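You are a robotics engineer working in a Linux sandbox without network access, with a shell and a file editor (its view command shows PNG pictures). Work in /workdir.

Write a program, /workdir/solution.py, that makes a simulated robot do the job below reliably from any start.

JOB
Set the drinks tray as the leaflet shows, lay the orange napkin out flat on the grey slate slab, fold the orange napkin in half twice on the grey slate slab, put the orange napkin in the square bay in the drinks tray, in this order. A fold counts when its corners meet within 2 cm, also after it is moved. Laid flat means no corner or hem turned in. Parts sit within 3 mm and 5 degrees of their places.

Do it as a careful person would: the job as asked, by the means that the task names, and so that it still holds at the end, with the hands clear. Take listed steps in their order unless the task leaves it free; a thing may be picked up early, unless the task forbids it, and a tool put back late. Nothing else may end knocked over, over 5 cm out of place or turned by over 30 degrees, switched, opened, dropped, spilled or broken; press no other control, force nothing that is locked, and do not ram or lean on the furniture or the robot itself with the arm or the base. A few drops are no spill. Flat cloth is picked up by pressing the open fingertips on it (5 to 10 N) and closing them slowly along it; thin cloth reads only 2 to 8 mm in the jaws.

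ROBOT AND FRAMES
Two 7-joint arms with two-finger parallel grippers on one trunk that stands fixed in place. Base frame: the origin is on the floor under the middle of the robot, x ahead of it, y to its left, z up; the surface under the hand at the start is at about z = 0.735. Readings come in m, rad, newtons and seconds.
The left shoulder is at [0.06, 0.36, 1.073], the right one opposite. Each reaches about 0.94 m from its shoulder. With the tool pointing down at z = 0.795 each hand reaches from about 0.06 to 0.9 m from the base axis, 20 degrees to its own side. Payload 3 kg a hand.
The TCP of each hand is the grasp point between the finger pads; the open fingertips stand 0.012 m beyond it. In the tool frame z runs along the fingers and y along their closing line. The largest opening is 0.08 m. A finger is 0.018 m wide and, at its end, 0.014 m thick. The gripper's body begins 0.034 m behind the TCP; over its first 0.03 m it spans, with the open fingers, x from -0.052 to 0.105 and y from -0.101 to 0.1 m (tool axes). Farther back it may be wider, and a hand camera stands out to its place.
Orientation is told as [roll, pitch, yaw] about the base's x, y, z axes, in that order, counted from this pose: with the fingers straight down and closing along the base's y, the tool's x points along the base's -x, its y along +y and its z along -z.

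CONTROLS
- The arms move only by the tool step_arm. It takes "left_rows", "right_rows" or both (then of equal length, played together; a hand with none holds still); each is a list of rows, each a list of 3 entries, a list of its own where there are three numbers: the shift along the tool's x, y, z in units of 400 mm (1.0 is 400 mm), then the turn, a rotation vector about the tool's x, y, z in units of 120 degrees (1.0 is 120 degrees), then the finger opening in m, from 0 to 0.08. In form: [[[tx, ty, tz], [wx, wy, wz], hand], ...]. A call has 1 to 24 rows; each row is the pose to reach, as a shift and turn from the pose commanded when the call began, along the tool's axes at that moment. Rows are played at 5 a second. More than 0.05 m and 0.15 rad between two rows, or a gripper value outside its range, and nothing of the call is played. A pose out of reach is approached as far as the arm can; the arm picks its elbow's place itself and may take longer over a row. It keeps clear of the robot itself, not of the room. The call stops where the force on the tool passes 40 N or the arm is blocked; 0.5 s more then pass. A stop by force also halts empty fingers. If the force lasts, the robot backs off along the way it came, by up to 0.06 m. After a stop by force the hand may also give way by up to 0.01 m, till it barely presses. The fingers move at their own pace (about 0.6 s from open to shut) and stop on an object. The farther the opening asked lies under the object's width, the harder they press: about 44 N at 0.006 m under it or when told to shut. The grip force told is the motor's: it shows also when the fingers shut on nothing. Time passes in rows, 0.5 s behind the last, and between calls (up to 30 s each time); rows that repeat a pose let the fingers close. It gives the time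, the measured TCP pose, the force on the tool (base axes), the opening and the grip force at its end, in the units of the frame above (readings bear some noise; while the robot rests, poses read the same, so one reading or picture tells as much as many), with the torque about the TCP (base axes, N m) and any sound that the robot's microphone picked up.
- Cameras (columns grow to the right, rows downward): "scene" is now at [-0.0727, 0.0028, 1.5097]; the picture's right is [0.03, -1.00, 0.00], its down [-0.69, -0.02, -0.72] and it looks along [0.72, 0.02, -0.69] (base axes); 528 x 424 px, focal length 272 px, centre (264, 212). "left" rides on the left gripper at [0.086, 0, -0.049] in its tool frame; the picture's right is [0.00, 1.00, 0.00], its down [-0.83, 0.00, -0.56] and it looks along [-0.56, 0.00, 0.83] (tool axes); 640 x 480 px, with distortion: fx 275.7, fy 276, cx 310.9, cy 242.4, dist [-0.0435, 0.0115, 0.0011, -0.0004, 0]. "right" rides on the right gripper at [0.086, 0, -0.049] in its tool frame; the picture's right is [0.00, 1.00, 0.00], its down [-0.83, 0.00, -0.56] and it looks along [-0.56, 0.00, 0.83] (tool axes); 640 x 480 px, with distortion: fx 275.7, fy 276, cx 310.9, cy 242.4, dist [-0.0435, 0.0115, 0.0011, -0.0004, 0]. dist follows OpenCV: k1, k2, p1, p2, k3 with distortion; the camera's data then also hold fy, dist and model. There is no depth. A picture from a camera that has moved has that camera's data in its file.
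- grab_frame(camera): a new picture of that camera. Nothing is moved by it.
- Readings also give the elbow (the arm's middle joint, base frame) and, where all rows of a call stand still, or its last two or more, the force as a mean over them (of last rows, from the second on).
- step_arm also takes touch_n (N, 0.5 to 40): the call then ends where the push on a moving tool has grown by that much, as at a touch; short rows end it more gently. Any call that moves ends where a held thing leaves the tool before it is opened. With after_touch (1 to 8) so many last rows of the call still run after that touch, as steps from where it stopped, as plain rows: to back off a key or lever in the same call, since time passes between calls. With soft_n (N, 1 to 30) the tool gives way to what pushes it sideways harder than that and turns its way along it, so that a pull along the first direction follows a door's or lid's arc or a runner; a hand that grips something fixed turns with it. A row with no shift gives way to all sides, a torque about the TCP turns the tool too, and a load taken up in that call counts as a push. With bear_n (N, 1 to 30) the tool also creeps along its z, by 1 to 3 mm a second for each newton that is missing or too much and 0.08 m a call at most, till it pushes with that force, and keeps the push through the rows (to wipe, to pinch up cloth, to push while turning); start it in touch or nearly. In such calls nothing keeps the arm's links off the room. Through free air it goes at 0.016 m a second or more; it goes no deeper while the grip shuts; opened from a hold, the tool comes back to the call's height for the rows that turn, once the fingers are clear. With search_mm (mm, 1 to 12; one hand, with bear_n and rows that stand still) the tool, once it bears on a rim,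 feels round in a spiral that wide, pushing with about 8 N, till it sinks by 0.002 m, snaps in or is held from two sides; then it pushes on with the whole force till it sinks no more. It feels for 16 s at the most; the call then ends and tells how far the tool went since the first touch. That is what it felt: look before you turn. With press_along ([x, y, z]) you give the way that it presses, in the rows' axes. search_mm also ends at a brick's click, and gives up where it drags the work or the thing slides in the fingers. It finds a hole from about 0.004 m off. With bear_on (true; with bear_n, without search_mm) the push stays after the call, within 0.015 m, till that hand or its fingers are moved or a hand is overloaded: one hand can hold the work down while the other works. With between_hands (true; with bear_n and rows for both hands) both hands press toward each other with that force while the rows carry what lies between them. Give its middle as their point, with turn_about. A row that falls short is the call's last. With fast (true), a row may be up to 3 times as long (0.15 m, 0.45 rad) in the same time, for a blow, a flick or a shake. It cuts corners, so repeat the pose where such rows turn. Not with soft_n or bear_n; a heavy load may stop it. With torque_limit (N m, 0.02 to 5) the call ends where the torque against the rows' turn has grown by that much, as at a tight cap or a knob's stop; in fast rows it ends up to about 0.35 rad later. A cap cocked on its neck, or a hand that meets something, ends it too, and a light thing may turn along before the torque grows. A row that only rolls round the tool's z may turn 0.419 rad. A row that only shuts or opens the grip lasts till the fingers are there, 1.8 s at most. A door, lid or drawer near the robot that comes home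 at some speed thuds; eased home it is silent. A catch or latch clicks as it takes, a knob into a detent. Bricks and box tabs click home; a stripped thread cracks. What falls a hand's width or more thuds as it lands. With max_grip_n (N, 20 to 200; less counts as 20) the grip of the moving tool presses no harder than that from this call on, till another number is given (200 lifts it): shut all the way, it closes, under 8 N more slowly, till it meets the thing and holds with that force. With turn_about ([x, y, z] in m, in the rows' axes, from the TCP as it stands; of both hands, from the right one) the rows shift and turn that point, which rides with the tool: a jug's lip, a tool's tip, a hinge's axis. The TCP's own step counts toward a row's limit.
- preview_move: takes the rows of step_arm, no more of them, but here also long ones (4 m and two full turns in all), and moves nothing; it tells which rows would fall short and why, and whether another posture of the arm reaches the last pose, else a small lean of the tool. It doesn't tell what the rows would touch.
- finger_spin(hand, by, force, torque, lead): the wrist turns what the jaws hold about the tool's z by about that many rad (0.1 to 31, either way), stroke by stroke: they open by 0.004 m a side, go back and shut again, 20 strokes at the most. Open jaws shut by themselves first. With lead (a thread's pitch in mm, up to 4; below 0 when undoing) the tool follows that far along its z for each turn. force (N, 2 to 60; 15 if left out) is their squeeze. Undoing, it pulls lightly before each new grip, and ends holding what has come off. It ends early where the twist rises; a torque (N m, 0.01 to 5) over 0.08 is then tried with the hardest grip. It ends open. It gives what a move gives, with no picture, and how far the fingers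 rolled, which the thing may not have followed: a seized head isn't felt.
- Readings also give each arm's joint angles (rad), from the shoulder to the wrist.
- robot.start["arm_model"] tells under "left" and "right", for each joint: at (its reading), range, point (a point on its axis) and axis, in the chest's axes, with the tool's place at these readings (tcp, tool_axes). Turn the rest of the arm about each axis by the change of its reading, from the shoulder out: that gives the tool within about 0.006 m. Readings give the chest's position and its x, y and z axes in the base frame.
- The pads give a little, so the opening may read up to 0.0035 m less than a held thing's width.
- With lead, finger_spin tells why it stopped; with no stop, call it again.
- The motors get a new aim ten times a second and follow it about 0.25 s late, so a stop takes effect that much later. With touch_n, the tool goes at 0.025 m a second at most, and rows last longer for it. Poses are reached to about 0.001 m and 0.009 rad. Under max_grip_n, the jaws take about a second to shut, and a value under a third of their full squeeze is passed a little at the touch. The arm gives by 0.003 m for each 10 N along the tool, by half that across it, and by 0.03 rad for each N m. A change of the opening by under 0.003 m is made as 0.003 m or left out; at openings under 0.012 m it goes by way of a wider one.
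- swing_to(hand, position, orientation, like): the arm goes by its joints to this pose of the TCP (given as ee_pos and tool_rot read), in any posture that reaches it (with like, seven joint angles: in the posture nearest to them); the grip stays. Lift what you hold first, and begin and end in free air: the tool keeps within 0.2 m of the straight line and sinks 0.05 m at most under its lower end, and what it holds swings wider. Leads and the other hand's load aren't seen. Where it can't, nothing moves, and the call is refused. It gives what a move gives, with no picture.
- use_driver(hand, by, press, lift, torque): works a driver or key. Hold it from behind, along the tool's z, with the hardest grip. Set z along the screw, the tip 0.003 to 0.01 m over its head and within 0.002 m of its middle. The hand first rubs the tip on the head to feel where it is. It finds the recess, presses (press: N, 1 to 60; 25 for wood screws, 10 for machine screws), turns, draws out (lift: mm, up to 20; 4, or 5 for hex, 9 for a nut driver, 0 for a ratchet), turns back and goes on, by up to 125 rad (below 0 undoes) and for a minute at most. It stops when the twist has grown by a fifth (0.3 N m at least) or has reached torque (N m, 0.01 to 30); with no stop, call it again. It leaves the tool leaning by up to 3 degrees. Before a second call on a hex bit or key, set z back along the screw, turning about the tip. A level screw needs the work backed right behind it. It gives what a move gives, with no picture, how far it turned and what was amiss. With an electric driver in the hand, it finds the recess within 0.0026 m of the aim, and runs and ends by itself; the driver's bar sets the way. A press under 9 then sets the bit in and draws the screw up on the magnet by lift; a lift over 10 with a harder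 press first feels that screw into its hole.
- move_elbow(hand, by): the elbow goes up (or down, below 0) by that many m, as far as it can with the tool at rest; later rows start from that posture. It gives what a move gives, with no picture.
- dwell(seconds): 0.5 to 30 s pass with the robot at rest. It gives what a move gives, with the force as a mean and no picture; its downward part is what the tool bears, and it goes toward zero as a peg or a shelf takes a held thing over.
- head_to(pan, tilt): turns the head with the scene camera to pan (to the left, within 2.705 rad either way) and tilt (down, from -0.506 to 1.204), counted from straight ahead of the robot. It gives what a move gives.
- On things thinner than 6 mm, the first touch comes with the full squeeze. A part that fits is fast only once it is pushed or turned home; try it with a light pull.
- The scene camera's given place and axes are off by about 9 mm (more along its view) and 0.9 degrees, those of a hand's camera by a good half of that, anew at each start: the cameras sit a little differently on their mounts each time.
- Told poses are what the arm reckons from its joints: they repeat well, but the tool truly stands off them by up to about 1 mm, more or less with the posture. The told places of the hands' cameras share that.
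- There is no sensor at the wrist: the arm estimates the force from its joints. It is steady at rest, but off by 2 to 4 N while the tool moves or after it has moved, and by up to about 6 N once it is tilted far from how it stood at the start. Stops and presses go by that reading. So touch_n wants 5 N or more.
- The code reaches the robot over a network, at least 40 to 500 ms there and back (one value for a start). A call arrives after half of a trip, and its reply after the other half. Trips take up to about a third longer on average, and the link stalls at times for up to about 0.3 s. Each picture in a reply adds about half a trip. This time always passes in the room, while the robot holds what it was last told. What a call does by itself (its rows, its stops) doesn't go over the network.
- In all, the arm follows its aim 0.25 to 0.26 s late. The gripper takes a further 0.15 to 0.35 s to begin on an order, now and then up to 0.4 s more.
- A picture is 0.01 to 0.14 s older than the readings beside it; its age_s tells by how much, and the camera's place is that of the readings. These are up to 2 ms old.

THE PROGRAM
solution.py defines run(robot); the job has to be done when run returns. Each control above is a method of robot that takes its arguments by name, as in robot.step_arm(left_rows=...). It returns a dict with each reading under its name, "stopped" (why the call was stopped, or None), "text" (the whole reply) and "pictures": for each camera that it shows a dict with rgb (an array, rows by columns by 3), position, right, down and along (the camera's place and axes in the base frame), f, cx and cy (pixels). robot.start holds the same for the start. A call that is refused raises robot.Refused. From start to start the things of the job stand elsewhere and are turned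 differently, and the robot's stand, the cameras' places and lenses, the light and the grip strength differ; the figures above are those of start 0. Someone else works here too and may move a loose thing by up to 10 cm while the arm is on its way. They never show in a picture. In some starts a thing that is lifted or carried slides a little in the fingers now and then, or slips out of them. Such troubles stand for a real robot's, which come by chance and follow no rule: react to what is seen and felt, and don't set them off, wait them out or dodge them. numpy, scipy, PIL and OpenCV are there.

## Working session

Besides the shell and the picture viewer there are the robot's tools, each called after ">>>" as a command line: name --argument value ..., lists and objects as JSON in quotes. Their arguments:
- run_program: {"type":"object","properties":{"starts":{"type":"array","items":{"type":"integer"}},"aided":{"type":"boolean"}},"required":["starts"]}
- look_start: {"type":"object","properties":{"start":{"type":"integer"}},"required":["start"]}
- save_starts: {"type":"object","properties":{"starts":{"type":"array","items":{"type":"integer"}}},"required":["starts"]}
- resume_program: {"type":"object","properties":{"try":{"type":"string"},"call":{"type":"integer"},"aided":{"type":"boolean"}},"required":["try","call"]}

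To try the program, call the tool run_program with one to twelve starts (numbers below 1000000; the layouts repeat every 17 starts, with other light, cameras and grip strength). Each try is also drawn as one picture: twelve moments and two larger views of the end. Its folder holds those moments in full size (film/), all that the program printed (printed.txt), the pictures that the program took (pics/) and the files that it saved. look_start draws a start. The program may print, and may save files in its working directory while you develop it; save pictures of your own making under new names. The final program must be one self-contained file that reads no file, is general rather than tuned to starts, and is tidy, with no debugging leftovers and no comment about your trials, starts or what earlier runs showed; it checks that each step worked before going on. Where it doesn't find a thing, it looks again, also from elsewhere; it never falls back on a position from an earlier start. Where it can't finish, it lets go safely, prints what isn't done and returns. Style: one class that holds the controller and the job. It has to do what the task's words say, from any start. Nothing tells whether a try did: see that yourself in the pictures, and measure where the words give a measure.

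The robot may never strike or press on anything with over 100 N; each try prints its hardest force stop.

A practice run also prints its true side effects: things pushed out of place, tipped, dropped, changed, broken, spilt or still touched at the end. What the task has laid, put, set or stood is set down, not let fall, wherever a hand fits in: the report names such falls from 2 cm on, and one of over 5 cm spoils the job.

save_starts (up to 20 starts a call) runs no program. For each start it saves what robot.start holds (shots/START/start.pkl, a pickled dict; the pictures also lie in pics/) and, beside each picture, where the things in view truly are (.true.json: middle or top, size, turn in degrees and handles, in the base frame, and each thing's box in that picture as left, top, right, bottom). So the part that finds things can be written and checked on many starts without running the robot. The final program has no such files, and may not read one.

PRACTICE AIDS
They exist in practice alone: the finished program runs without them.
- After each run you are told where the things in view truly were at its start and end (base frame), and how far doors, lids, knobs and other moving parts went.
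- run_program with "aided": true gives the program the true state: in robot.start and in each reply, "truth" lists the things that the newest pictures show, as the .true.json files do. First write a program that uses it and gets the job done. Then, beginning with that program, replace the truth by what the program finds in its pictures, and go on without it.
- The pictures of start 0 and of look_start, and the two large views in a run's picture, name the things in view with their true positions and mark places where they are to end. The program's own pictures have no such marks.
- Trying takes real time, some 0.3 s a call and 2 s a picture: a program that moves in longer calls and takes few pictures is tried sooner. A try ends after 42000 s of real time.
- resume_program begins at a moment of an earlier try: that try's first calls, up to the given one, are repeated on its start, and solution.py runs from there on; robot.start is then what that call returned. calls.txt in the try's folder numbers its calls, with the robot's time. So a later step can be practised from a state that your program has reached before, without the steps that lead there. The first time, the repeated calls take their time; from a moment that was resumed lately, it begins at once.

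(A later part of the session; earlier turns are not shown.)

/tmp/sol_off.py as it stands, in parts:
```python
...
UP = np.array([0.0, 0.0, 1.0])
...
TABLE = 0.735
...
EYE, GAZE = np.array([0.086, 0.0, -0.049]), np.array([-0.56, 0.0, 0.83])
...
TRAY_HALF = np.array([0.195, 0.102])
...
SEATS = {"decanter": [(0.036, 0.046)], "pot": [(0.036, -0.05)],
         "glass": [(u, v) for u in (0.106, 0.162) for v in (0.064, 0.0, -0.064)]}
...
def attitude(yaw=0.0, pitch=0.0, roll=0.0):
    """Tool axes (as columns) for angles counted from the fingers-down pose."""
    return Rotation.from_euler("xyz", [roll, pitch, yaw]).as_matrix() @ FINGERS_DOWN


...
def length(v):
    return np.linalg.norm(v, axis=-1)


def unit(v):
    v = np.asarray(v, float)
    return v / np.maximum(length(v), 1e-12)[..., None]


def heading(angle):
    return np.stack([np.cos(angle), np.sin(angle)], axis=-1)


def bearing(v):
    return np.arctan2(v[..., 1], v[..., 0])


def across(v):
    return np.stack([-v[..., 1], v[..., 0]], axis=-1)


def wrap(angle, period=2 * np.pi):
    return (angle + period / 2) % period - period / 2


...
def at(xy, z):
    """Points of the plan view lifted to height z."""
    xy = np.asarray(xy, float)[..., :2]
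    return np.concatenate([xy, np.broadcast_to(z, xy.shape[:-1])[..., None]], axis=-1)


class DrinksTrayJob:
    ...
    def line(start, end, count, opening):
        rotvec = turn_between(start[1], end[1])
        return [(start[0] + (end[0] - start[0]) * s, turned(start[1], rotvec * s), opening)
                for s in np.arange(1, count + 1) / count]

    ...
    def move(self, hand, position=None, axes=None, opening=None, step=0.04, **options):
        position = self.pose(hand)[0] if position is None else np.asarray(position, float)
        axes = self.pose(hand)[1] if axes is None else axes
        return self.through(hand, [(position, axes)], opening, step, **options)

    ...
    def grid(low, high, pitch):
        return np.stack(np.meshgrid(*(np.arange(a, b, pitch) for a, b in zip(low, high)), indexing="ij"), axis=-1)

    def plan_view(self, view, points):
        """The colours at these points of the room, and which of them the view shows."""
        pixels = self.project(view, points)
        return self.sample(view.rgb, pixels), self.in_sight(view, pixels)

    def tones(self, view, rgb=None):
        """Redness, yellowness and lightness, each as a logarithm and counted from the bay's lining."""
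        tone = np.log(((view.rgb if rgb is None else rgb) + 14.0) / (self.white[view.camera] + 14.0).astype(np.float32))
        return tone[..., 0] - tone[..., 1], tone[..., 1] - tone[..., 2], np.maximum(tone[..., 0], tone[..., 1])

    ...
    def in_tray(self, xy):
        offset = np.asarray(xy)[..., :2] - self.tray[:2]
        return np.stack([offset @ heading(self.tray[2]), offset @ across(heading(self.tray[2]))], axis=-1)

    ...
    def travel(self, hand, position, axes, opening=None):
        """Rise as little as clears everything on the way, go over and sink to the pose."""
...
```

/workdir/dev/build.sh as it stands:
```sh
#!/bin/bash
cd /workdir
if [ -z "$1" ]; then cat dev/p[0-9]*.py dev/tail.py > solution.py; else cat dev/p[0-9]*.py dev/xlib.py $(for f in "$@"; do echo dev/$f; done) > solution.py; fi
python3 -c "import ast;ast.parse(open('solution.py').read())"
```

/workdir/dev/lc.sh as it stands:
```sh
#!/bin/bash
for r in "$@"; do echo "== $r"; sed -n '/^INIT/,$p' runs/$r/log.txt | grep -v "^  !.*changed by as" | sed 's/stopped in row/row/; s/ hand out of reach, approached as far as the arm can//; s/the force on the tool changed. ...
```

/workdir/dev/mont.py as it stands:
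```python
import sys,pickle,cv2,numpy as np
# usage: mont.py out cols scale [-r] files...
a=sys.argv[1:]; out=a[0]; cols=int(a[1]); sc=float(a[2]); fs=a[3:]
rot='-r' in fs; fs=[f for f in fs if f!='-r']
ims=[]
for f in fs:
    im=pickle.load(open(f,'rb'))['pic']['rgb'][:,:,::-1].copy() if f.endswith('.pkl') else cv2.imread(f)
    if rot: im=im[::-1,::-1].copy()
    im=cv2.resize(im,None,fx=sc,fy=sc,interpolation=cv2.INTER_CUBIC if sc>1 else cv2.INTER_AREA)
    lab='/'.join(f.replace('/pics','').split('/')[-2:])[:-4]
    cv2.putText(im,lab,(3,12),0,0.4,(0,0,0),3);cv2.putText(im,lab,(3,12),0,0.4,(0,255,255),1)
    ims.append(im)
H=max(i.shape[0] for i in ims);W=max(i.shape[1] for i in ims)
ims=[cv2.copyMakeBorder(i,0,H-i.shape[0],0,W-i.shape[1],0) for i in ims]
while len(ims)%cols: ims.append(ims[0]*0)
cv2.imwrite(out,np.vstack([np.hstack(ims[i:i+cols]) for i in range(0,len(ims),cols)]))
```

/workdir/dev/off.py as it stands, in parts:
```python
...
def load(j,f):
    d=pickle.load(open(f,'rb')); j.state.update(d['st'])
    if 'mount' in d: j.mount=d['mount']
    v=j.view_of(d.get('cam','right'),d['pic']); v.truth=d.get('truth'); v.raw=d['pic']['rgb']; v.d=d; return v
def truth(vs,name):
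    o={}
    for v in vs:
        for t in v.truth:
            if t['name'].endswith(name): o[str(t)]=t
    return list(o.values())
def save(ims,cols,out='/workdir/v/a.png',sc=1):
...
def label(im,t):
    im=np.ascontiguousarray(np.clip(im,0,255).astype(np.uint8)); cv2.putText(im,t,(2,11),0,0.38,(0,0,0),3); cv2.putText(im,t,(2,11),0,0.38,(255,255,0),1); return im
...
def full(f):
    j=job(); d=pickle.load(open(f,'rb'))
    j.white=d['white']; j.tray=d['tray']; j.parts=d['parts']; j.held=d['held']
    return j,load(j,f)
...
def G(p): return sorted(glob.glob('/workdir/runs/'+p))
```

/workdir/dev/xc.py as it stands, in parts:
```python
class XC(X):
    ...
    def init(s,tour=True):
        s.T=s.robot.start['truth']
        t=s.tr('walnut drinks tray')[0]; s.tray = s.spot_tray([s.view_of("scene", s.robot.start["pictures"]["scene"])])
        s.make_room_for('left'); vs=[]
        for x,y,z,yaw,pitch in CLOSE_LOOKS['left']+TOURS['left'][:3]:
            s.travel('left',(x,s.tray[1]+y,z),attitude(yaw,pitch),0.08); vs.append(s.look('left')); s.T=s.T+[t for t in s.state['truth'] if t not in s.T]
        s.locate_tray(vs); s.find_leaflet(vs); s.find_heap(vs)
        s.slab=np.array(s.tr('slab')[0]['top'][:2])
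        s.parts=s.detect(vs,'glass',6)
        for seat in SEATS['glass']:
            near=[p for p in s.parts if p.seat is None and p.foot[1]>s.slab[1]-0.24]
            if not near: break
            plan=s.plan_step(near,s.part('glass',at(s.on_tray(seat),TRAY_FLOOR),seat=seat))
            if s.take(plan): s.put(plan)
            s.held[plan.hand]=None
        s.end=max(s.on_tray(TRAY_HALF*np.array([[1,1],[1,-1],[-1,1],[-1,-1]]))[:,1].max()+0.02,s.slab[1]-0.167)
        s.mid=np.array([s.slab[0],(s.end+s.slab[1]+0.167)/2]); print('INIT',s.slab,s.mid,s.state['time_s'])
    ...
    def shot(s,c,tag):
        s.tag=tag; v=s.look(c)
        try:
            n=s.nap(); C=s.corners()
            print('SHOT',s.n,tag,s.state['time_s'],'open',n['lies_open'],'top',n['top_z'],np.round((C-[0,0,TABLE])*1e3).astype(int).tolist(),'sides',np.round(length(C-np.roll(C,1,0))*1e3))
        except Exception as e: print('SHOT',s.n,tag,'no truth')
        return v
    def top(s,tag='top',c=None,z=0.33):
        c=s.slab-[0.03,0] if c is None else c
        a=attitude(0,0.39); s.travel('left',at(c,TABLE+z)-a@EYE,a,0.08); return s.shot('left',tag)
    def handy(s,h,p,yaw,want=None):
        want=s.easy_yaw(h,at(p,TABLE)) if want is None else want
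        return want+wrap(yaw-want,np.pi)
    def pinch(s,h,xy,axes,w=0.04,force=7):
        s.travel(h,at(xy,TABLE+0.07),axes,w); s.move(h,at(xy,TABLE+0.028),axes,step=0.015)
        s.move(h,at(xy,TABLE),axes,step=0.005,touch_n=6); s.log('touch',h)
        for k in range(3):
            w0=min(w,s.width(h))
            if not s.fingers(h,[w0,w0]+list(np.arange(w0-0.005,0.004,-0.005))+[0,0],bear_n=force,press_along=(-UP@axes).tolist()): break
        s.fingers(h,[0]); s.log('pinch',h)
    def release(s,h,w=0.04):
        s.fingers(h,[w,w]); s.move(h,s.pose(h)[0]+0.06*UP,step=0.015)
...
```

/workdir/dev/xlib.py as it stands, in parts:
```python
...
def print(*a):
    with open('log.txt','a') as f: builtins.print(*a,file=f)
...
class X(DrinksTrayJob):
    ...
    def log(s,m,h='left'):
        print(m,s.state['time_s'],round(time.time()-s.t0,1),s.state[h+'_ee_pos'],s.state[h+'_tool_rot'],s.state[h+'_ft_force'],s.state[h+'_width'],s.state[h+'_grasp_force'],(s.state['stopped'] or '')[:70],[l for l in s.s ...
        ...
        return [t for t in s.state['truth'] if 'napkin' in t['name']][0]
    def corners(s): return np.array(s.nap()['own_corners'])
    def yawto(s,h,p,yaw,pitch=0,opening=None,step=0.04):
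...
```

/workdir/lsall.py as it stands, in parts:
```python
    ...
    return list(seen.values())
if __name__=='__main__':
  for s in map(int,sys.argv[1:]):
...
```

View /workdir/v/a.png

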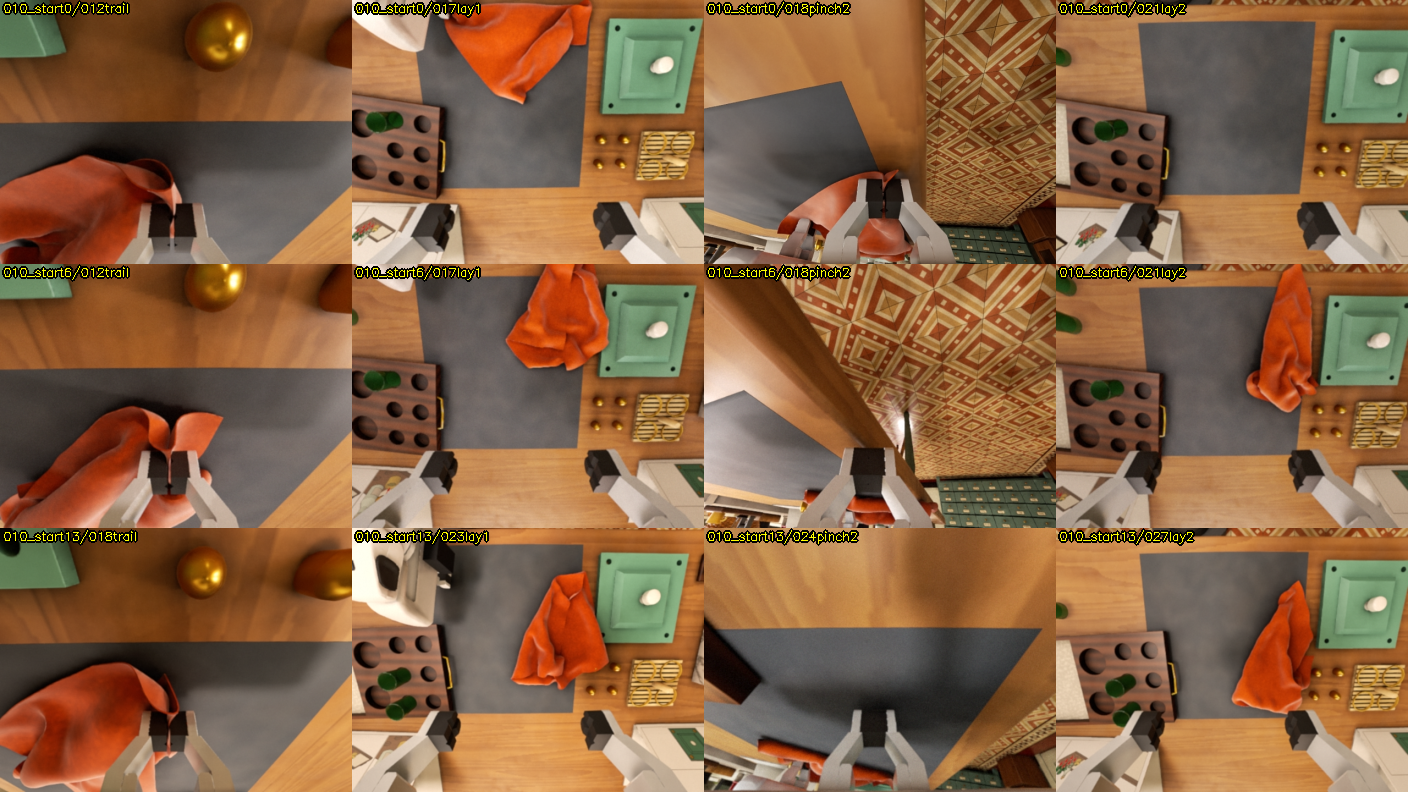

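```bash
cd /workdir; ls runs/010_start0/film; tail -12 runs/010_start0/calls.txt | cut -c1-200; grep -B3 -A8 "^touch 63" runs/010_start0/log.txt | cut -c1-260; python3 dev/mont.py v/a.png 3 0.7 runs/010_start6/014pinch.pkl runs/010_start13/020pinch.pkl runs/010_start0/014pinch.pkl runs/010_start0/020lay2.pkl $(ls runs/010_start0/film/* | sed -n '11p;12p')
```

```text
00_0s.png
01_18s.png
02_34s.png
03_56s.png
04_73s.png
05_86s.png
06_93s.png
07_111s.png
08_118s.png
09_142s.png
10_152s.png
11_172s.png
64 144.8 s step_arm
65 150.2 s step_arm
66 152.3 s step_arm
67 152.4 s grab_frame
68 157.6 s step_arm
69 157.8 s grab_frame
70 159.3 s step_arm
71 161.0 s step_arm
72 162.5 s step_arm
73 167.2 s step_arm
74 171.7 s step_arm
75 171.9 s grab_frame
INIT [0.72  0.313] [0.72   0.3465] 50.9
SHOT 10 start 55.8 open 0.31 top 0.79 [[730, 403, 1], [717, 276, 1], [732, 311, 31], [619, 429, 1]] sides [114. 128.  48. 166.]
  !left [ 0.5 -0.1 13.9] 63.4 73.6 [0.6361, 0.3735, 0.7489] [-0.002, -0.002, -0.023] [0.4, -1.5, 0.6] 0.0397 0.1 stopped in row 5 (left hand): the force on the tool changed by as much []
touch 63.4 73.6 [0.6361, 0.3735, 0.7489] [-0.002, -0.002, -0.023] [0.4, -1.5, 0.6] 0.0397 0.1 stopped in row 5 (left hand): the force on the tool changed by as much []
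pinch 73.9 101.1 [0.6371, 0.3732, 0.7485] [-0.002, 0.002, -0.026] [1.0, -1.1, 6.5] 0.0022 7.1  []
SHOT 11 hang1 80.7 open 0.16 top 1.079 [[563, 236, 129], [554, 143, 50], [485, 188, 153], [524, 222, 281]] sides [158. 122. 132. 138.]
hang 0.29500000000000004 1
SHOT 12 trail 86.3 open 0.42 top 0.786 [[652, 295, 1], [597, 240, 2], [598, 396, 1], [727, 443, 1]] sides [166.  78. 156. 137.]
SHOT 13 trail 86.3 open 0.42 top 0.786 [[652, 295, 1], [597, 240, 2], [598, 396, 1], [727, 443, 1]] sides [166.  78. 156. 137.]
  !right [ 0.6 -0.1 14.9] 98.4 165.3 [0.6142, 0.2586, 0.7499] [0.0, -0.242, 0.841] [-0.5, -1.2, 2.9] 0.04 0.1 stopped in row 5 (right hand): the force on the tool changed by as muc []
touch 98.4 165.3 [0.6142, 0.2586, 0.7499] [0.0, -0.242, 0.841] [-0.5, -1.2, 2.9] 0.04 0.1 stopped in row 5 (right hand): the force on the tool changed by as muc []
pinch 105.2 184.8 [0.6146, 0.2587, 0.7497] [0.002, -0.244, 0.841] [-1.3, 1.6, 6.4] 0.0018 43.8  []
```

View /workdir/v/a.png

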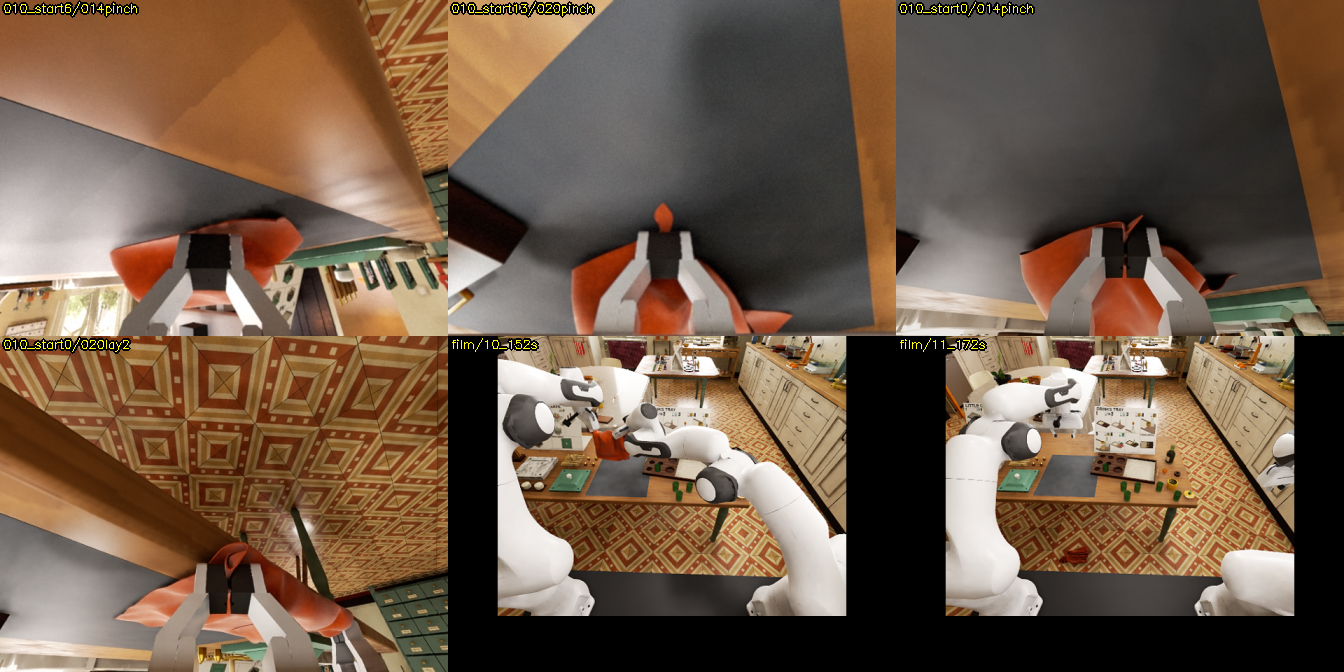

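```bash
cd /workdir
python3 - <<'E'
exec(open('/workdir/dev/off.py').read())
def crop(f,x,y,w,h,sc):
    im=pickle.load(open('/workdir/runs/'+f,'rb'))['pic']['rgb'][y:y+h,x:x+w]; return cv2.resize(im,None,fx=sc,fy=sc,interpolation=cv2.INTER_CUBIC)
save([crop('005_start1/001hang.pkl',140,250,200,200,2.2),crop('005_start1/002laid.pkl',200,90,280,280,1.57),crop('005_start1/007top.pkl',230,0,250,250,1.76),
crop('010_start0/017lay1.pkl',200,0,250,250,1.76),crop('010_start0/019hang.pkl',120,110,110,110,4),crop('010_start0/012trail.pkl',20,120,360,360,1.22)],3)
E
grep -A4 "^laid" runs/005_start1/printed.txt | cut -c1-60 | tr '\n' ' '; sed -n '15,40p' runs/005_start1/printed.txt | cut -c1-40 | tr '\n' ' '
```

```text
laid 23.6 77.2 [0.5722, 0.4303, 0.7692] [ 0.6 -1.4 -0.8] [0. [[0.731 0.366 0.736]  [0.736 0.257 0.736]  [0.679 0.312 0.737]  [0.544 0.43  0.745]] 0.31 -- laid 33.8 127.3 [0.5703, 0.43, 0.7693] [-1.3 -1.7 -0.7] [-0. [[0.694 0.395 0.743]  [0.782 0.311 0.756]  [0.688 0.359 0.736]  [0.561 0.401 0.745]] 0.38 -- laid 46.7 179.4 [0.5711, 0.4313, 0.7704] [-0.5 -0.4  0.4] [0 [[0.688 0.289 0.747]  [0.67  0.267 0.736]  [0.699 0.291 0.748]  [0.586 0.457 0.747]] 0.26  [0.876 0.197 0.833]  [0.835 0.283 0.883]  [0.809 0.205 1.073]] laid 33.8 127.3 [0.5703, 0.43, 0.7693] [ [[0.694 0.395 0.743]  [0.782 0.311 0.756]  [0.688 0.359 0.736]  [0.561 0.401 0.745]] 0.38 [[0.831 0.189 0.919]  [0.745 0.211 0.839]  [0.834 0.196 0.885]  [0.837 0.261 1.074]] laid 46.7 179.4 [0.5711, 0.4313, 0.7704] [[0.688 0.289 0.747]  [0.67  0.267 0.736]  [0.699 0.291 0.748]  [0.586 0.457 0.747]] 0.26 top 56.7 196.0 [0.7696, 0.3123, 0.9798]  
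```

View /workdir/v/a.png

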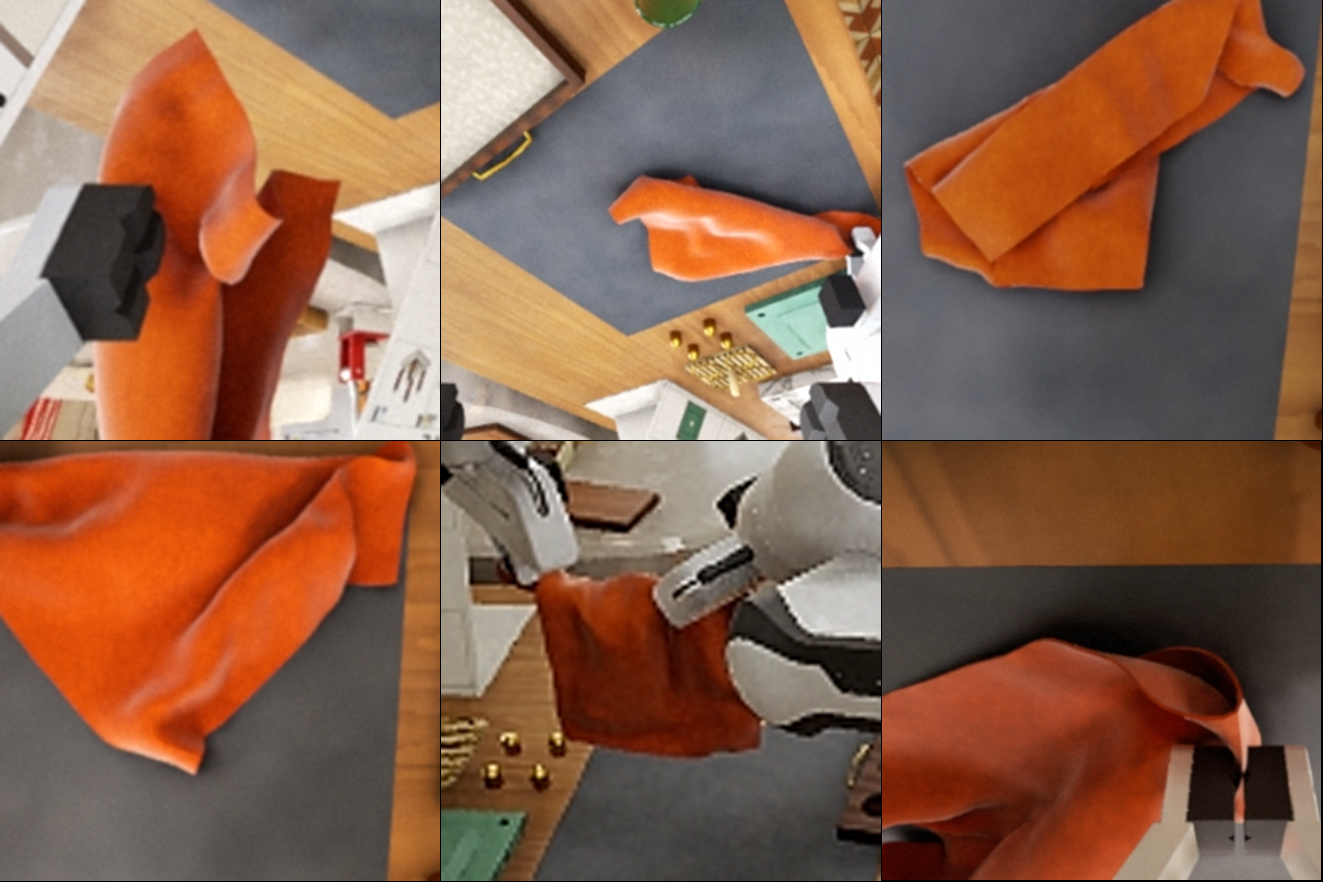

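```bash
cd /workdir; cat > dev/p7_clothvision.py <<'E'

    # -------------------------------------------------------- seeing the napkin

    def find_slab(self, view):
        """The slab's low and high corner: the grey patch, with the napkin on it, left of the tray."""
        places = self.grid((0.45, self.tray[1]), (1.0, self.tray[1] + 0.7), 0.002)
        colours, seen = self.plan_view(view, at(places, TABLE))
        red, yellow, light = self.tones(view, colours)
        grey = seen & (red > -0.25) & (red + yellow < 0.08) & (light < -0.2)
        grey = self.largest(ndimage.binary_opening(grey, np.ones((5, 5))))
        self.slab = np.array([[places[grey][:, k][order].item() for k, order in enumerate(ends)]
                              for ends in np.argsort(places[grey], axis=0)[[40, -40]]])

    @staticmethod
    def largest(mask):
        labels, count = ndimage.label(mask)
        return labels == 1 + np.bincount(labels.ravel(), minlength=2)[1:].argmax()

    def see_napkin(self, view, height=TABLE + 0.002, area=None):
        """The napkin's outline, anticlockwise in steps of 2 mm."""
        low, high = self.slab + [[-0.035, -0.12], [0.06, 0.1]] if area is None else area
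        places = self.grid(low, high, 0.001)
        colours, seen = self.plan_view(view, at(places, height))
        red, yellow, light = self.tones(view, colours)
        on_slab = np.all((places > self.slab[0] + 0.005) & (places < self.slab[1] - 0.005), axis=-1)
        on_slab &= np.any(np.abs(self.in_tray(places)) > TRAY_HALF + [0.03, 0.015], axis=-1)
        orange = np.where(on_slab, red > 0.25, ((red > 0.56) | (red > yellow + 0.24)) & (light > -0.55))
        mask = ndimage.binary_fill_holes(self.largest(ndimage.binary_opening(orange & seen, np.ones((3, 3)))))
        if mask.sum() < 3000:
            return None
        contour = max(cv2.findContours(mask.T.astype(np.uint8), cv2.RETR_EXTERNAL, cv2.CHAIN_APPROX_NONE)[0], key=len)[::-1, 0]
        contour = low + 0.001 * ndimage.gaussian_filter1d(contour.astype(float), 1.5, axis=0, mode="wrap")
        run = np.append(0.0, np.cumsum(length(np.diff(contour, axis=0))))
        outline = np.column_stack([np.interp(np.arange(0, run[-1], 0.002), run, values) for values in contour.T])
        return SimpleNamespace(outline=outline, area=1e-6 * mask.sum(), centre=places[mask].mean(axis=0), low=low, mask=mask, colours=colours)

    @staticmethod
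    def straight_run(points):
        """Direction and length of the straight stretch with which a piece of outline begins."""
        for count in range(8, len(points)):
            way = unit(points[count] - points[2])
            if np.abs((points[2:count] - points[2]) @ across(way)).max() > 0.0015 + 0.00004 * count:
                break
        return unit(points[min(count - 1, 20)] - points[2]), 0.002 * (count - 1)

    def outline_corners(self, outline):
        """The outline's sharp points, each with the two edges that leave it."""
        turn = wrap(bearing(np.roll(outline, -10, axis=0) - outline) - bearing(outline - np.roll(outline, 10, axis=0)))
        corners = []
        for index in np.flatnonzero((turn == ndimage.maximum_filter1d(turn, 15, mode="wrap")) & (turn > 0.7)):
            around = np.roll(outline, -index, axis=0)
            ways, runs = zip(self.straight_run(around), self.straight_run(np.roll(around[::-1], 1, axis=0)))
            corners.append(SimpleNamespace(index=index, point=around[0], ways=np.array(ways), runs=np.array(runs),
                                           angle=(bearing(ways[1]) - bearing(ways[0])) % (2 * np.pi)))
        return corners
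E
cat > dev/cv.py <<'E'
# usage: cv.py cols scale files... : plan views of the slab with outline, corners, true corners
exec(open('/workdir/dev/off.py').read())
def slab_of(f):
    g=sorted(glob.glob(os.path.dirname(f)+'/*start.pkl')) or sorted(glob.glob('/workdir/runs/*_'+os.path.dirname(f).split('_')[1]+'/*start.pkl'))
    j,v=full(g[0]); j.find_slab(v); return j.slab
def plan(f,sc=0.7,marks=True):
    j,v=full(f); j.slab=slab_of(f); n=j.see_napkin(v)
    low=j.slab[0]-[0.04,0.03]; high=j.slab[1]+[0.01,0.03]
    P=j.grid(low,high,0.001/sc)[::-1,::-1]; col,seen=j.plan_view(v,at(P,TABLE+0.002))
    T=truth([v],'napkin'); T=T[0] if T else {}
    im=label(col*seen[...,None],f"{f.split('/')[-2][9:]}/{os.path.basename(f)[:-4]} {T.get('lies_open')} a{(n.area if n else 0)/0.0576:.2f}")
    px=lambda q:tuple(((P[0,0]-np.array(q[:2]))*1000*sc)[::-1].round().astype(int).tolist())
    for i,q in enumerate(T.get('own_corners',[])):
        cv2.circle(im,px(q),2,(0,0,255),-1); cv2.putText(im,f"{i}:{(q[2]-TABLE)*1e3:.0f}",tuple(np.add(px(q),4).tolist()),0,0.3,(255,255,255),1)
    if n and marks:
        for c in j.outline_corners(n.outline):
            for w,r in zip(c.ways,c.runs): cv2.line(im,px(c.point),px(c.point+w*r),(0,255,0) if abs(c.angle-1.57)<0.25 else (0,200,255),1)
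    for a,b in v.d.get('marks',[]): cv2.arrowedLine(im,px(a),px(b),(255,255,255),1,tipLength=0.06)
    return im
if __name__=='__main__':
    save([plan(f,float(sys.argv[2]),not os.environ.get('N')) for f in sys.argv[3:]],int(sys.argv[1]))
E
python3 - <<'E'
__name__='x'
exec(open('/workdir/dev/cv.py').read())
for f in G('010*/*start.pkl'): print(slab_of(f).ravel())
E
python3 dev/cv.py 4 0.8 runs/010*/*start.pkl runs/010_start0/017lay1.pkl runs/010_start6/017lay1.pkl runs/010_start13/023lay1.pkl runs/010_start13/027lay2.pkl
```

```text
[0.542  0.1476 0.898  0.4776]
[0.542  0.1465 0.898  0.4765]
[0.542  0.0478 0.896  0.3758]
[0.542  0.1976 0.898  0.5276]
```

View /workdir/v/a.png

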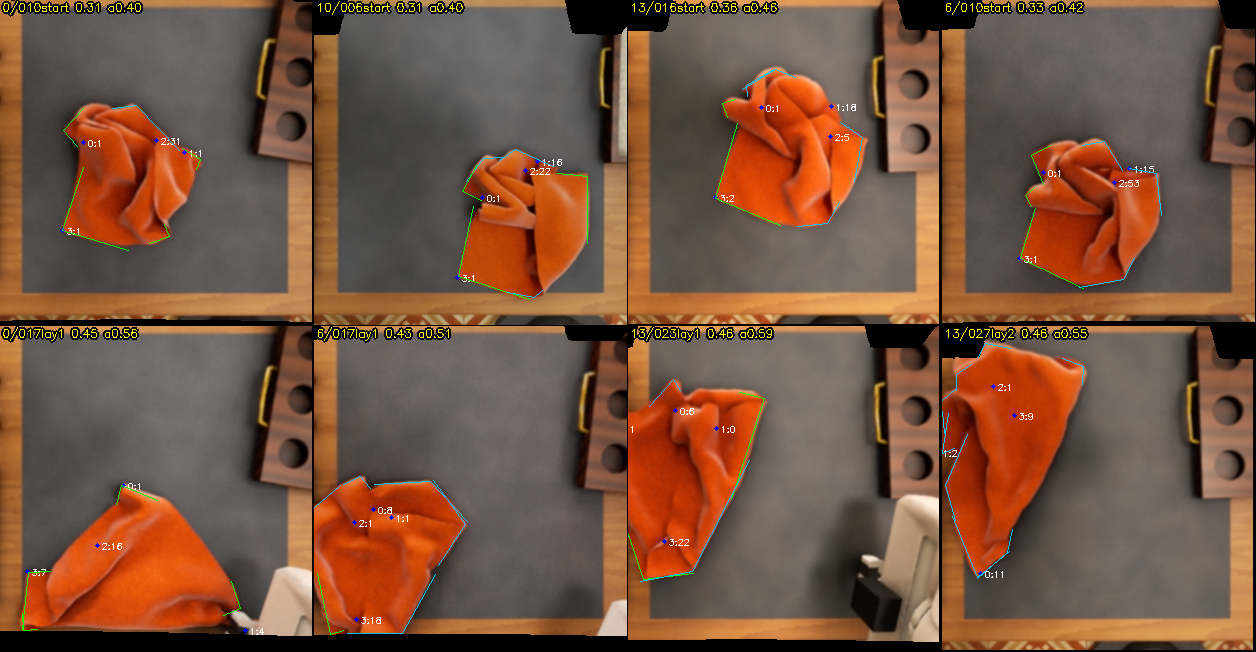

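```bash
cd /workdir
python3 - <<'E'
import re
p='/workdir/dev/xc.py'; s=open(p).read()
s=s.replace("s.slab","s.sc")
s=s.replace("print('INIT',s.sc,s.mid,s.state['time_s'])","print('INIT',s.sc,s.mid,s.state['time_s']); s.find_slab(s.top('start'))")
s=s.replace("def pinch(s,h,xy,axes,w=0.04,force=7):","def pinch(s,h,xy,axes,w=0.04,force=7,**o):").replace("press_along=(-UP@axes).tolist()): break","press_along=(-UP@axes).tolist(),**o): break")
s=s.replace("for seat in SEATS['glass']:","for seat in SEATS['glass'] if tour else ():")
open(p,'w').write(s)
E
cat > dev/x6.py <<'E'
V=[(.038,.018,0,.04,7),(.028,.014,0,.04,7),(.018,.014,0,.04,7),(.028,.014,0,.06,7),(.028,.028,45,.04,7),(.018,.018,45,.04,7),(.025,.025,135,.04,7),(.032,.032,135,.05,7),(.03,.014,0,.025,7),(.038,.018,0,.04,3),(.014,.028,90,.04,7),(.014,.018,90,.04,7)]
def run(robot):
    s=XC(robot); s.init(False); s.heap=np.zeros((0,3)); h='left'
    v=s.shot(h,'a'); k0=int(s.tray[0]*1e4)%12
    for k in range(12):
        a,b,ang,w,f=V[(k+k0)%12]
        n=s.see_napkin(v); C=s.corners()[3]
        c=min(s.outline_corners(n.outline),key=lambda c:length(c.point-C[:2]))
        d=bearing(c.ways.sum(0)); e1,e2=heading(d-0.785),heading(d+0.785)
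        P=c.point+a*e1+b*e2; R=attitude(s.handy(h,P,d-0.785+np.radians(ang)+1.57,-0.9))
        print('VAR',(k+k0)%12,V[(k+k0)%12],c.point-C[:2],round(np.degrees(c.angle)),c.runs)
        s.pinch(h,P,R,w,f,max_grip_n=20)
        s.move(h,at(P,TABLE+0.045),step=0.015); s.shot(h,f'up{(k+k0)%12}'); s.log('up')
        s.move(h,at(P,TABLE+0.017),step=0.015); s.release(h,0.03)
        R=attitude(-0.5,0.39); s.travel(h,at(P+[0.03,-0.03],TABLE+0.18)-R@EYE,R,0.08); v=s.shot(h,f'after{(k+k0)%12}')
E
dev/build.sh xc.py x6.py
```

```text
(no output)
```

>>> run_program --starts '[0,12,13]' --aided true

```text
start 0: the program ran to its end; ended at 335 s after 158 calls; force stops 0; side effects: none; picture: runs/011_start0/film.png
truly, at the start (base frame, m): walnut drinks tray middle [0.782, -0.018, 0.746], turned 80.0 degrees; walnut wine decanter middle [0.858, -0.311, 0.799], turned -165.0 degrees; amber glass stopper middle [0.745, -0.262, 0.753], turned -100.0 degrees; green liqueur glass middle [0.532, -0.031, 0.762], turned 97.0 degrees; green liqueur glass middle [0.566, 0.134, 0.762], turned 172.0 degrees; green liqueur glass middle [0.595, -0.088, 0.762], turned -99.0 degrees; green liqueur glass middle [0.598, -0.011, 0.762], turned 92.0 degrees; green liqueur glass middle [0.544, -0.296, 0.762], turned -6.0 degrees; green liqueur glass middle [0.606, -0.21, 0.762], turned -73.0 degrees; yellow olive pot middle [0.63, -0.286, 0.759], turned 2.0 degrees; yellow pot lid middle [0.574, -0.374, 0.75], turned -114.0 degrees; orange napkin middle [0.7, 0.343, 0.751], its own corners [[0.73, 0.403, 0.736], [0.717, 0.276, 0.736], [0.732, 0.311, 0.766], [0.619, 0.429, 0.736]], 31% lying open; grey slate slab top [0.72, 0.313, 0.735], turned 0.0 degrees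; square bay in the drinks tray top [0.765, -0.111, 0.743], turned 80.0 degrees; wooden stopper ring middle [0.738, -0.342, 0.743], turned -90.0 degrees
truly, at the end (base frame, m): walnut drinks tray middle [0.782, -0.018, 0.746], turned 80.0 degrees; walnut wine decanter middle [0.858, -0.311, 0.799], turned -165.0 degrees; amber glass stopper middle [0.745, -0.262, 0.753], turned -100.0 degrees; green liqueur glass middle [0.532, -0.031, 0.762], turned 97.0 degrees; green liqueur glass middle [0.566, 0.134, 0.762], turned 172.0 degrees; green liqueur glass middle [0.595, -0.088, 0.762], turned -99.0 degrees; green liqueur glass middle [0.598, -0.011, 0.762], turned 92.0 degrees; green liqueur glass middle [0.544, -0.296, 0.762], turned -6.0 degrees; green liqueur glass middle [0.606, -0.21, 0.762], turned -73.0 degrees; yellow olive pot middle [0.63, -0.286, 0.759], turned 2.0 degrees; yellow pot lid middle [0.574, -0.374, 0.75], turned -114.0 degrees; orange napkin middle [0.672, 0.385, 0.745], its own corners [[0.737, 0.408, 0.736], [0.719, 0.279, 0.736], [0.68, 0.332, 0.747], [0.601, 0.472, 0.741]], 45% lying open; grey slate slab top [0.72, 0.313, 0.735], turned 0.0 degrees; square bay in the drinks tray top [0.765, -0.111, 0.743], turned 80.0 degrees; brass acorn cap middle [0.785, 0.515, 0.747], turned -90.0 degrees; brass acorn cap middle [0.84, 0.515, 0.747], turned -90.0 degrees

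start 12: the program ran to its end; ended at 418 s after 158 calls; force stops 0; side effects: none; picture: runs/011_start12/film.png
truly, at the start (base frame, m): walnut drinks tray middle [0.757, -0.132, 0.746], turned -91.0 degrees; walnut wine decanter middle [0.906, -0.432, 0.799], turned -146.0 degrees; amber glass stopper middle [0.808, -0.366, 0.754], turned -91.0 degrees; green liqueur glass middle [0.605, -0.034, 0.762], turned -47.0 degrees; green liqueur glass middle [0.536, -0.023, 0.762], turned 109.0 degrees; green liqueur glass middle [0.569, -0.122, 0.762], turned -4.0 degrees; green liqueur glass middle [0.565, -0.214, 0.762], turned 117.0 degrees; green liqueur glass middle [0.606, -0.292, 0.762], turned -87.0 degrees; green liqueur glass middle [0.655, -0.38, 0.762], turned -109.0 degrees; yellow olive pot middle [0.652, -0.459, 0.759], turned -99.0 degrees; yellow pot lid middle [0.569, -0.412, 0.75], turned -89.0 degrees; orange napkin middle [0.728, 0.174, 0.75], its own corners [[0.736, 0.236, 0.736], [0.811, 0.16, 0.736], [0.711, 0.05, 0.759], [0.628, 0.253, 0.736]], 42% lying open; grey slate slab top [0.72, 0.213, 0.735], turned 0.0 degrees; square bay in the drinks tray top [0.759, -0.037, 0.743], turned -91.0 degrees; brass acorn cap middle [0.785, 0.415, 0.747], turned -90.0 degrees; green roof middle [0.645, 0.497, 0.759], turned -90.0 degrees
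truly, at the end (base frame, m): walnut drinks tray middle [0.757, -0.132, 0.746], turned -91.0 degrees; walnut wine decanter middle [0.906, -0.432, 0.799], turned -146.0 degrees; amber glass stopper middle [0.808, -0.366, 0.754], turned -91.0 degrees; green liqueur glass middle [0.605, -0.034, 0.762], turned -47.0 degrees; green liqueur glass middle [0.536, -0.023, 0.762], turned 109.0 degrees; green liqueur glass middle [0.569, -0.122, 0.762], turned -4.0 degrees; green liqueur glass middle [0.565, -0.214, 0.762], turned 117.0 degrees; green liqueur glass middle [0.606, -0.292, 0.762], turned -87.0 degrees; green liqueur glass middle [0.655, -0.38, 0.762], turned -109.0 degrees; yellow olive pot middle [0.652, -0.459, 0.759], turned -99.0 degrees; yellow pot lid middle [0.569, -0.412, 0.75], turned -89.0 degrees; orange napkin middle [0.691, 0.203, 0.745], its own corners [[0.729, 0.264, 0.736], [0.821, 0.162, 0.744], [0.613, 0.06, 0.736], [0.612, 0.283, 0.737]], 56% lying open; grey slate slab top [0.72, 0.213, 0.735], turned 0.0 degrees; square bay in the drinks tray top [0.759, -0.037, 0.743], turned -91.0 degrees; brass acorn cap middle [0.785, 0.415, 0.747], turned -90.0 degrees; brass acorn cap middle [0.84, 0.465, 0.747], turned -90.0 degrees

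start 13: the program ran to its end; ended at 399 s after 158 calls; force stops 0; side effects: none; picture: runs/011_start13/film.png
truly, at the start (base frame, m): walnut drinks tray middle [0.799, -0.103, 0.746], turned 92.0 degrees; walnut wine decanter middle [0.841, -0.406, 0.799], turned 28.0 degrees; amber glass stopper middle [0.753, -0.501, 0.753], turned 50.0 degrees; green liqueur glass middle [0.538, -0.016, 0.762], turned -107.0 degrees; green liqueur glass middle [0.645, -0.248, 0.762], turned 76.0 degrees; green liqueur glass middle [0.616, 0.008, 0.762], turned -79.0 degrees; green liqueur glass middle [0.645, -0.137, 0.762], turned 66.0 degrees; green liqueur glass middle [0.723, -0.357, 0.762], turned -143.0 degrees; green liqueur glass middle [0.614, -0.384, 0.762], turned 167.0 degrees; yellow olive pot middle [0.558, -0.459, 0.759], turned -83.0 degrees; yellow pot lid middle [0.526, -0.315, 0.75], turned -26.0 degrees; orange napkin middle [0.731, 0.203, 0.749], its own corners [[0.772, 0.239, 0.736], [0.773, 0.151, 0.753], [0.736, 0.153, 0.74], [0.659, 0.297, 0.737]], 36% lying open; grey slate slab top [0.72, 0.213, 0.735], turned 0.0 degrees; square bay in the drinks tray top [0.802, -0.198, 0.743], turned 92.0 degrees; brass acorn cap middle [0.785, 0.415, 0.747], turned -90.0 degrees; green roof middle [0.645, 0.497, 0.759], turned -90.0 degrees
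truly, at the end (base frame, m): walnut drinks tray middle [0.799, -0.103, 0.746], turned 92.0 degrees; walnut wine decanter middle [0.841, -0.406, 0.799], turned 28.0 degrees; amber glass stopper middle [0.753, -0.501, 0.753], turned 50.0 degrees; green liqueur glass middle [0.538, -0.016, 0.762], turned -107.0 degrees; green liqueur glass middle [0.645, -0.248, 0.762], turned 76.0 degrees; green liqueur glass middle [0.616, 0.008, 0.762], turned -79.0 degrees; green liqueur glass middle [0.645, -0.137, 0.762], turned 66.0 degrees; green liqueur glass middle [0.723, -0.357, 0.762], turned -143.0 degrees; green liqueur glass middle [0.614, -0.384, 0.762], turned 167.0 degrees; yellow olive pot middle [0.558, -0.459, 0.759], turned -83.0 degrees; yellow pot lid middle [0.526, -0.315, 0.75], turned -26.0 degrees; orange napkin middle [0.709, 0.236, 0.745], its own corners [[0.78, 0.262, 0.736], [0.77, 0.138, 0.736], [0.705, 0.165, 0.738], [0.626, 0.326, 0.748]], 44% lying open; grey slate slab top [0.72, 0.213, 0.735], turned 0.0 degrees; square bay in the drinks tray top [0.802, -0.198, 0.743], turned 92.0 degrees; brass acorn cap middle [0.785, 0.415, 0.747], turned -90.0 degrees; brass acorn cap middle [0.84, 0.415, 0.747], turned -90.0 degrees
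```

```bash
cd /workdir; python3 - <<'E'
import re
for s in (0,12,13):
    L=open(f'runs/011_start{s}/log.txt').read().split('VAR')[1:]
    print('==',s)
    for b in L:
        ls=b.split('\n'); g=lambda p:[l for l in ls if l.startswith(p)][0]
        w=lambda l:re.findall(r'\] ([\d.]+) ([\d.]+) ',l)[-1]
        c=[eval(re.search(r'(\[\[.*\]\])',l).group(1))[3] for l in ls if l.startswith('SHOT')]
        print(ls[0].split(')')[0],re.findall(r'\] (\d+) ',ls[0]),w(g('pinch')),w(g('up'))[0],'stops',b.count('left the tool'),round(float(g('pinch').split()[1])-float(g('touch').split()[1])),c)
E
python3 - <<'E'
exec(open('/workdir/dev/off.py').read())
ims=[]
for s in (0,12):
    for f in G(f'011_start{s}/*up*.pkl'):
        ims.append(label(cv2.resize(pickle.load(open(f,'rb'))['pic']['rgb'][180:480,140:480],None,fx=0.66,fy=0.66,interpolation=cv2.INTER_AREA),f[-17:-4]))
save(ims,6)
E
```

```text
== 0
 5 (0.018, 0.018, 45, 0.04, 7 ['88'] ('0.0022', '22.3') 0.0022 stops 0 7 [[626, 407, 18], [619, 431, 1]]
 6 (0.025, 0.025, 135, 0.04, 7 ['131'] ('0.0', '24.0') 0.0 stops 0 6 [[606, 443, 4], [606, 443, 4]]
 7 (0.032, 0.032, 135, 0.05, 7 ['93'] ('0.0022', '22.2') 0.0022 stops 0 12 [[607, 434, 28], [598, 442, 1]]
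 8 (0.03, 0.014, 0, 0.025, 7 ['95'] ('0.0', '34.1') 0.0 stops 0 5 [[599, 447, 8], [600, 449, 7]]
 9 (0.038, 0.018, 0, 0.04, 3 ['80'] ('0.0023', '23.0') 0.0023 stops 0 12 [[603, 434, 16], [600, 451, 3]]
 10 (0.014, 0.028, 90, 0.04, 7 ['90'] ('0.0028', '21.1') 0.0026 stops 0 8 [[614, 452, 24], [600, 448, 1]]
 11 (0.014, 0.018, 90, 0.04, 7 ['118'] ('0.0024', '18.4') 0.0024 stops 0 10 [[617, 447, 24], [600, 452, 3]]
 0 (0.038, 0.018, 0, 0.04, 7 ['120'] ('0.002', '22.5') 0.002 stops 0 5 [[602, 449, 18], [589, 465, 8]]
 1 (0.028, 0.014, 0, 0.04, 7 ['113'] ('0.0019', '22.7') 0.0019 stops 0 6 [[586, 462, 21], [587, 467, 6]]
 2 (0.018, 0.014, 0, 0.04, 7 ['96'] ('0.0028', '22.2') 0.0028 stops 0 5 [[595, 452, 40], [589, 466, 11]]
 3 (0.028, 0.014, 0, 0.06, 7 ['113'] ('0.003', '17.2') 0.003 stops 0 11 [[586, 441, 38], [588, 452, 10]]
 4 (0.028, 0.028, 45, 0.04, 7 ['115'] ('0.0022', '22.2') 0.0022 stops 0 7 [[595, 457, 7], [601, 472, 6]]
== 12
 2 (0.018, 0.014, 0, 0.04, 7 ['92'] ('0.0021', '22.2') 0.0021 stops 0 14 [[625, 233, 29], [623, 249, 1]]
 3 (0.028, 0.014, 0, 0.06, 7 ['87'] ('0.003', '21.7') 0.003 stops 0 11 [[623, 221, 29], [621, 257, 1]]
 4 (0.028, 0.028, 45, 0.04, 7 ['76'] ('0.0021', '22.1') 0.0021 stops 0 7 [[636, 251, 12], [621, 266, 1]]
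 5 (0.018, 0.018, 45, 0.04, 7 ['99'] ('0.0021', '22.5') 0.0021 stops 0 6 [[629, 249, 17], [625, 258, 1]]
 6 (0.025, 0.025, 135, 0.04, 7 ['106'] ('0.0024', '21.6') 0.0024 stops 0 6 [[628, 259, 1], [628, 259, 1]]
 7 (0.032, 0.032, 135, 0.05, 7 ['114'] ('0.0024', '21.7') 0.0024 stops 0 11 [[642, 261, 1], [641, 262, 1]]
 8 (0.03, 0.014, 0, 0.025, 7 ['127'] ('0.0', '14.2') 0.0 stops 0 14 [[625, 283, 9], [625, 283, 9]]
 9 (0.038, 0.018, 0, 0.04, 3 ['104'] ('0.0024', '22.0') 0.0024 stops 0 20 [[615, 265, 19], [620, 280, 1]]
 10 (0.014, 0.028, 90, 0.04, 7 ['91'] ('0.0021', '22.0') 0.0021 stops 0 15 [[624, 268, 8], [614, 274, 1]]
 11 (0.014, 0.018, 90, 0.04, 7 ['85'] ('0.0021', '21.8') 0.0021 stops 0 7 [[620, 271, 15], [609, 272, 1]]
 0 (0.038, 0.018, 0, 0.04, 7 ['111'] ('0.0021', '21.9') 0.0021 stops 0 16 [[627, 264, 1], [609, 271, 1]]
 1 (0.028, 0.014, 0, 0.04, 7 ['111'] ('0.0024', '19.7') 0.0024 stops 0 11 [[621, 273, 9], [612, 283, 2]]
== 13
 7 (0.032, 0.032, 135, 0.05, 7 ['95'] ('0.0018', '20.4') 0.0018 stops 0 13 [[664, 272, 60], [657, 307, 9]]
 8 (0.03, 0.014, 0, 0.025, 7 ['78'] ('0.0', '30.0') 0.0 stops 0 5 [[655, 309, 1], [655, 309, 1]]
 9 (0.038, 0.018, 0, 0.04, 3 ['87'] ('0.0022', '20.6') 0.0022 stops 0 17 [[643, 280, 6], [654, 285, 1]]
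 10 (0.014, 0.028, 90, 0.04, 7 ['118'] ('0.0022', '19.7') 0.0022 stops 0 11 [[657, 297, 19], [653, 298, 1]]
 11 (0.014, 0.018, 90, 0.04, 7 ['113'] ('0.0022', '19.3') 0.0022 stops 0 11 [[669, 306, 33], [670, 311, 5]]
 0 (0.038, 0.018, 0, 0.04, 7 ['59'] ('0.0025', '18.1') 0.0025 stops 0 12 [[648, 294, 17], [652, 301, 1]]
 1 (0.028, 0.014, 0, 0.04, 7 ['93'] ('0.0025', '20.8') 0.0025 stops 0 10 [[632, 282, 15], [644, 294, 1]]
 2 (0.018, 0.014, 0, 0.04, 7 ['75'] ('0.0032', '21.0') 0.0032 stops 0 5 [[627, 303, 21], [635, 312, 1]]
 3 (0.028, 0.014, 0, 0.06, 7 ['102'] ('0.0032', '20.3') 0.0032 stops 0 13 [[633, 291, 52], [630, 312, 12]]
 4 (0.028, 0.028, 45, 0.04, 7 ['109'] ('0.0', '16.3') 0.0 stops 0 24 [[643, 298, 1], [639, 316, 1]]
 5 (0.018, 0.018, 45, 0.04, 7 ['114'] ('0.0032', '20.1') 0.0032 stops 0 11 [[641, 320, 1], [641, 320, 1]]
 6 (0.025, 0.025, 135, 0.04, 7 ['7'] ('0.0029', '19.8') 0.0025 stops 0 14 [[633, 318, 39], [626, 326, 13]]
```

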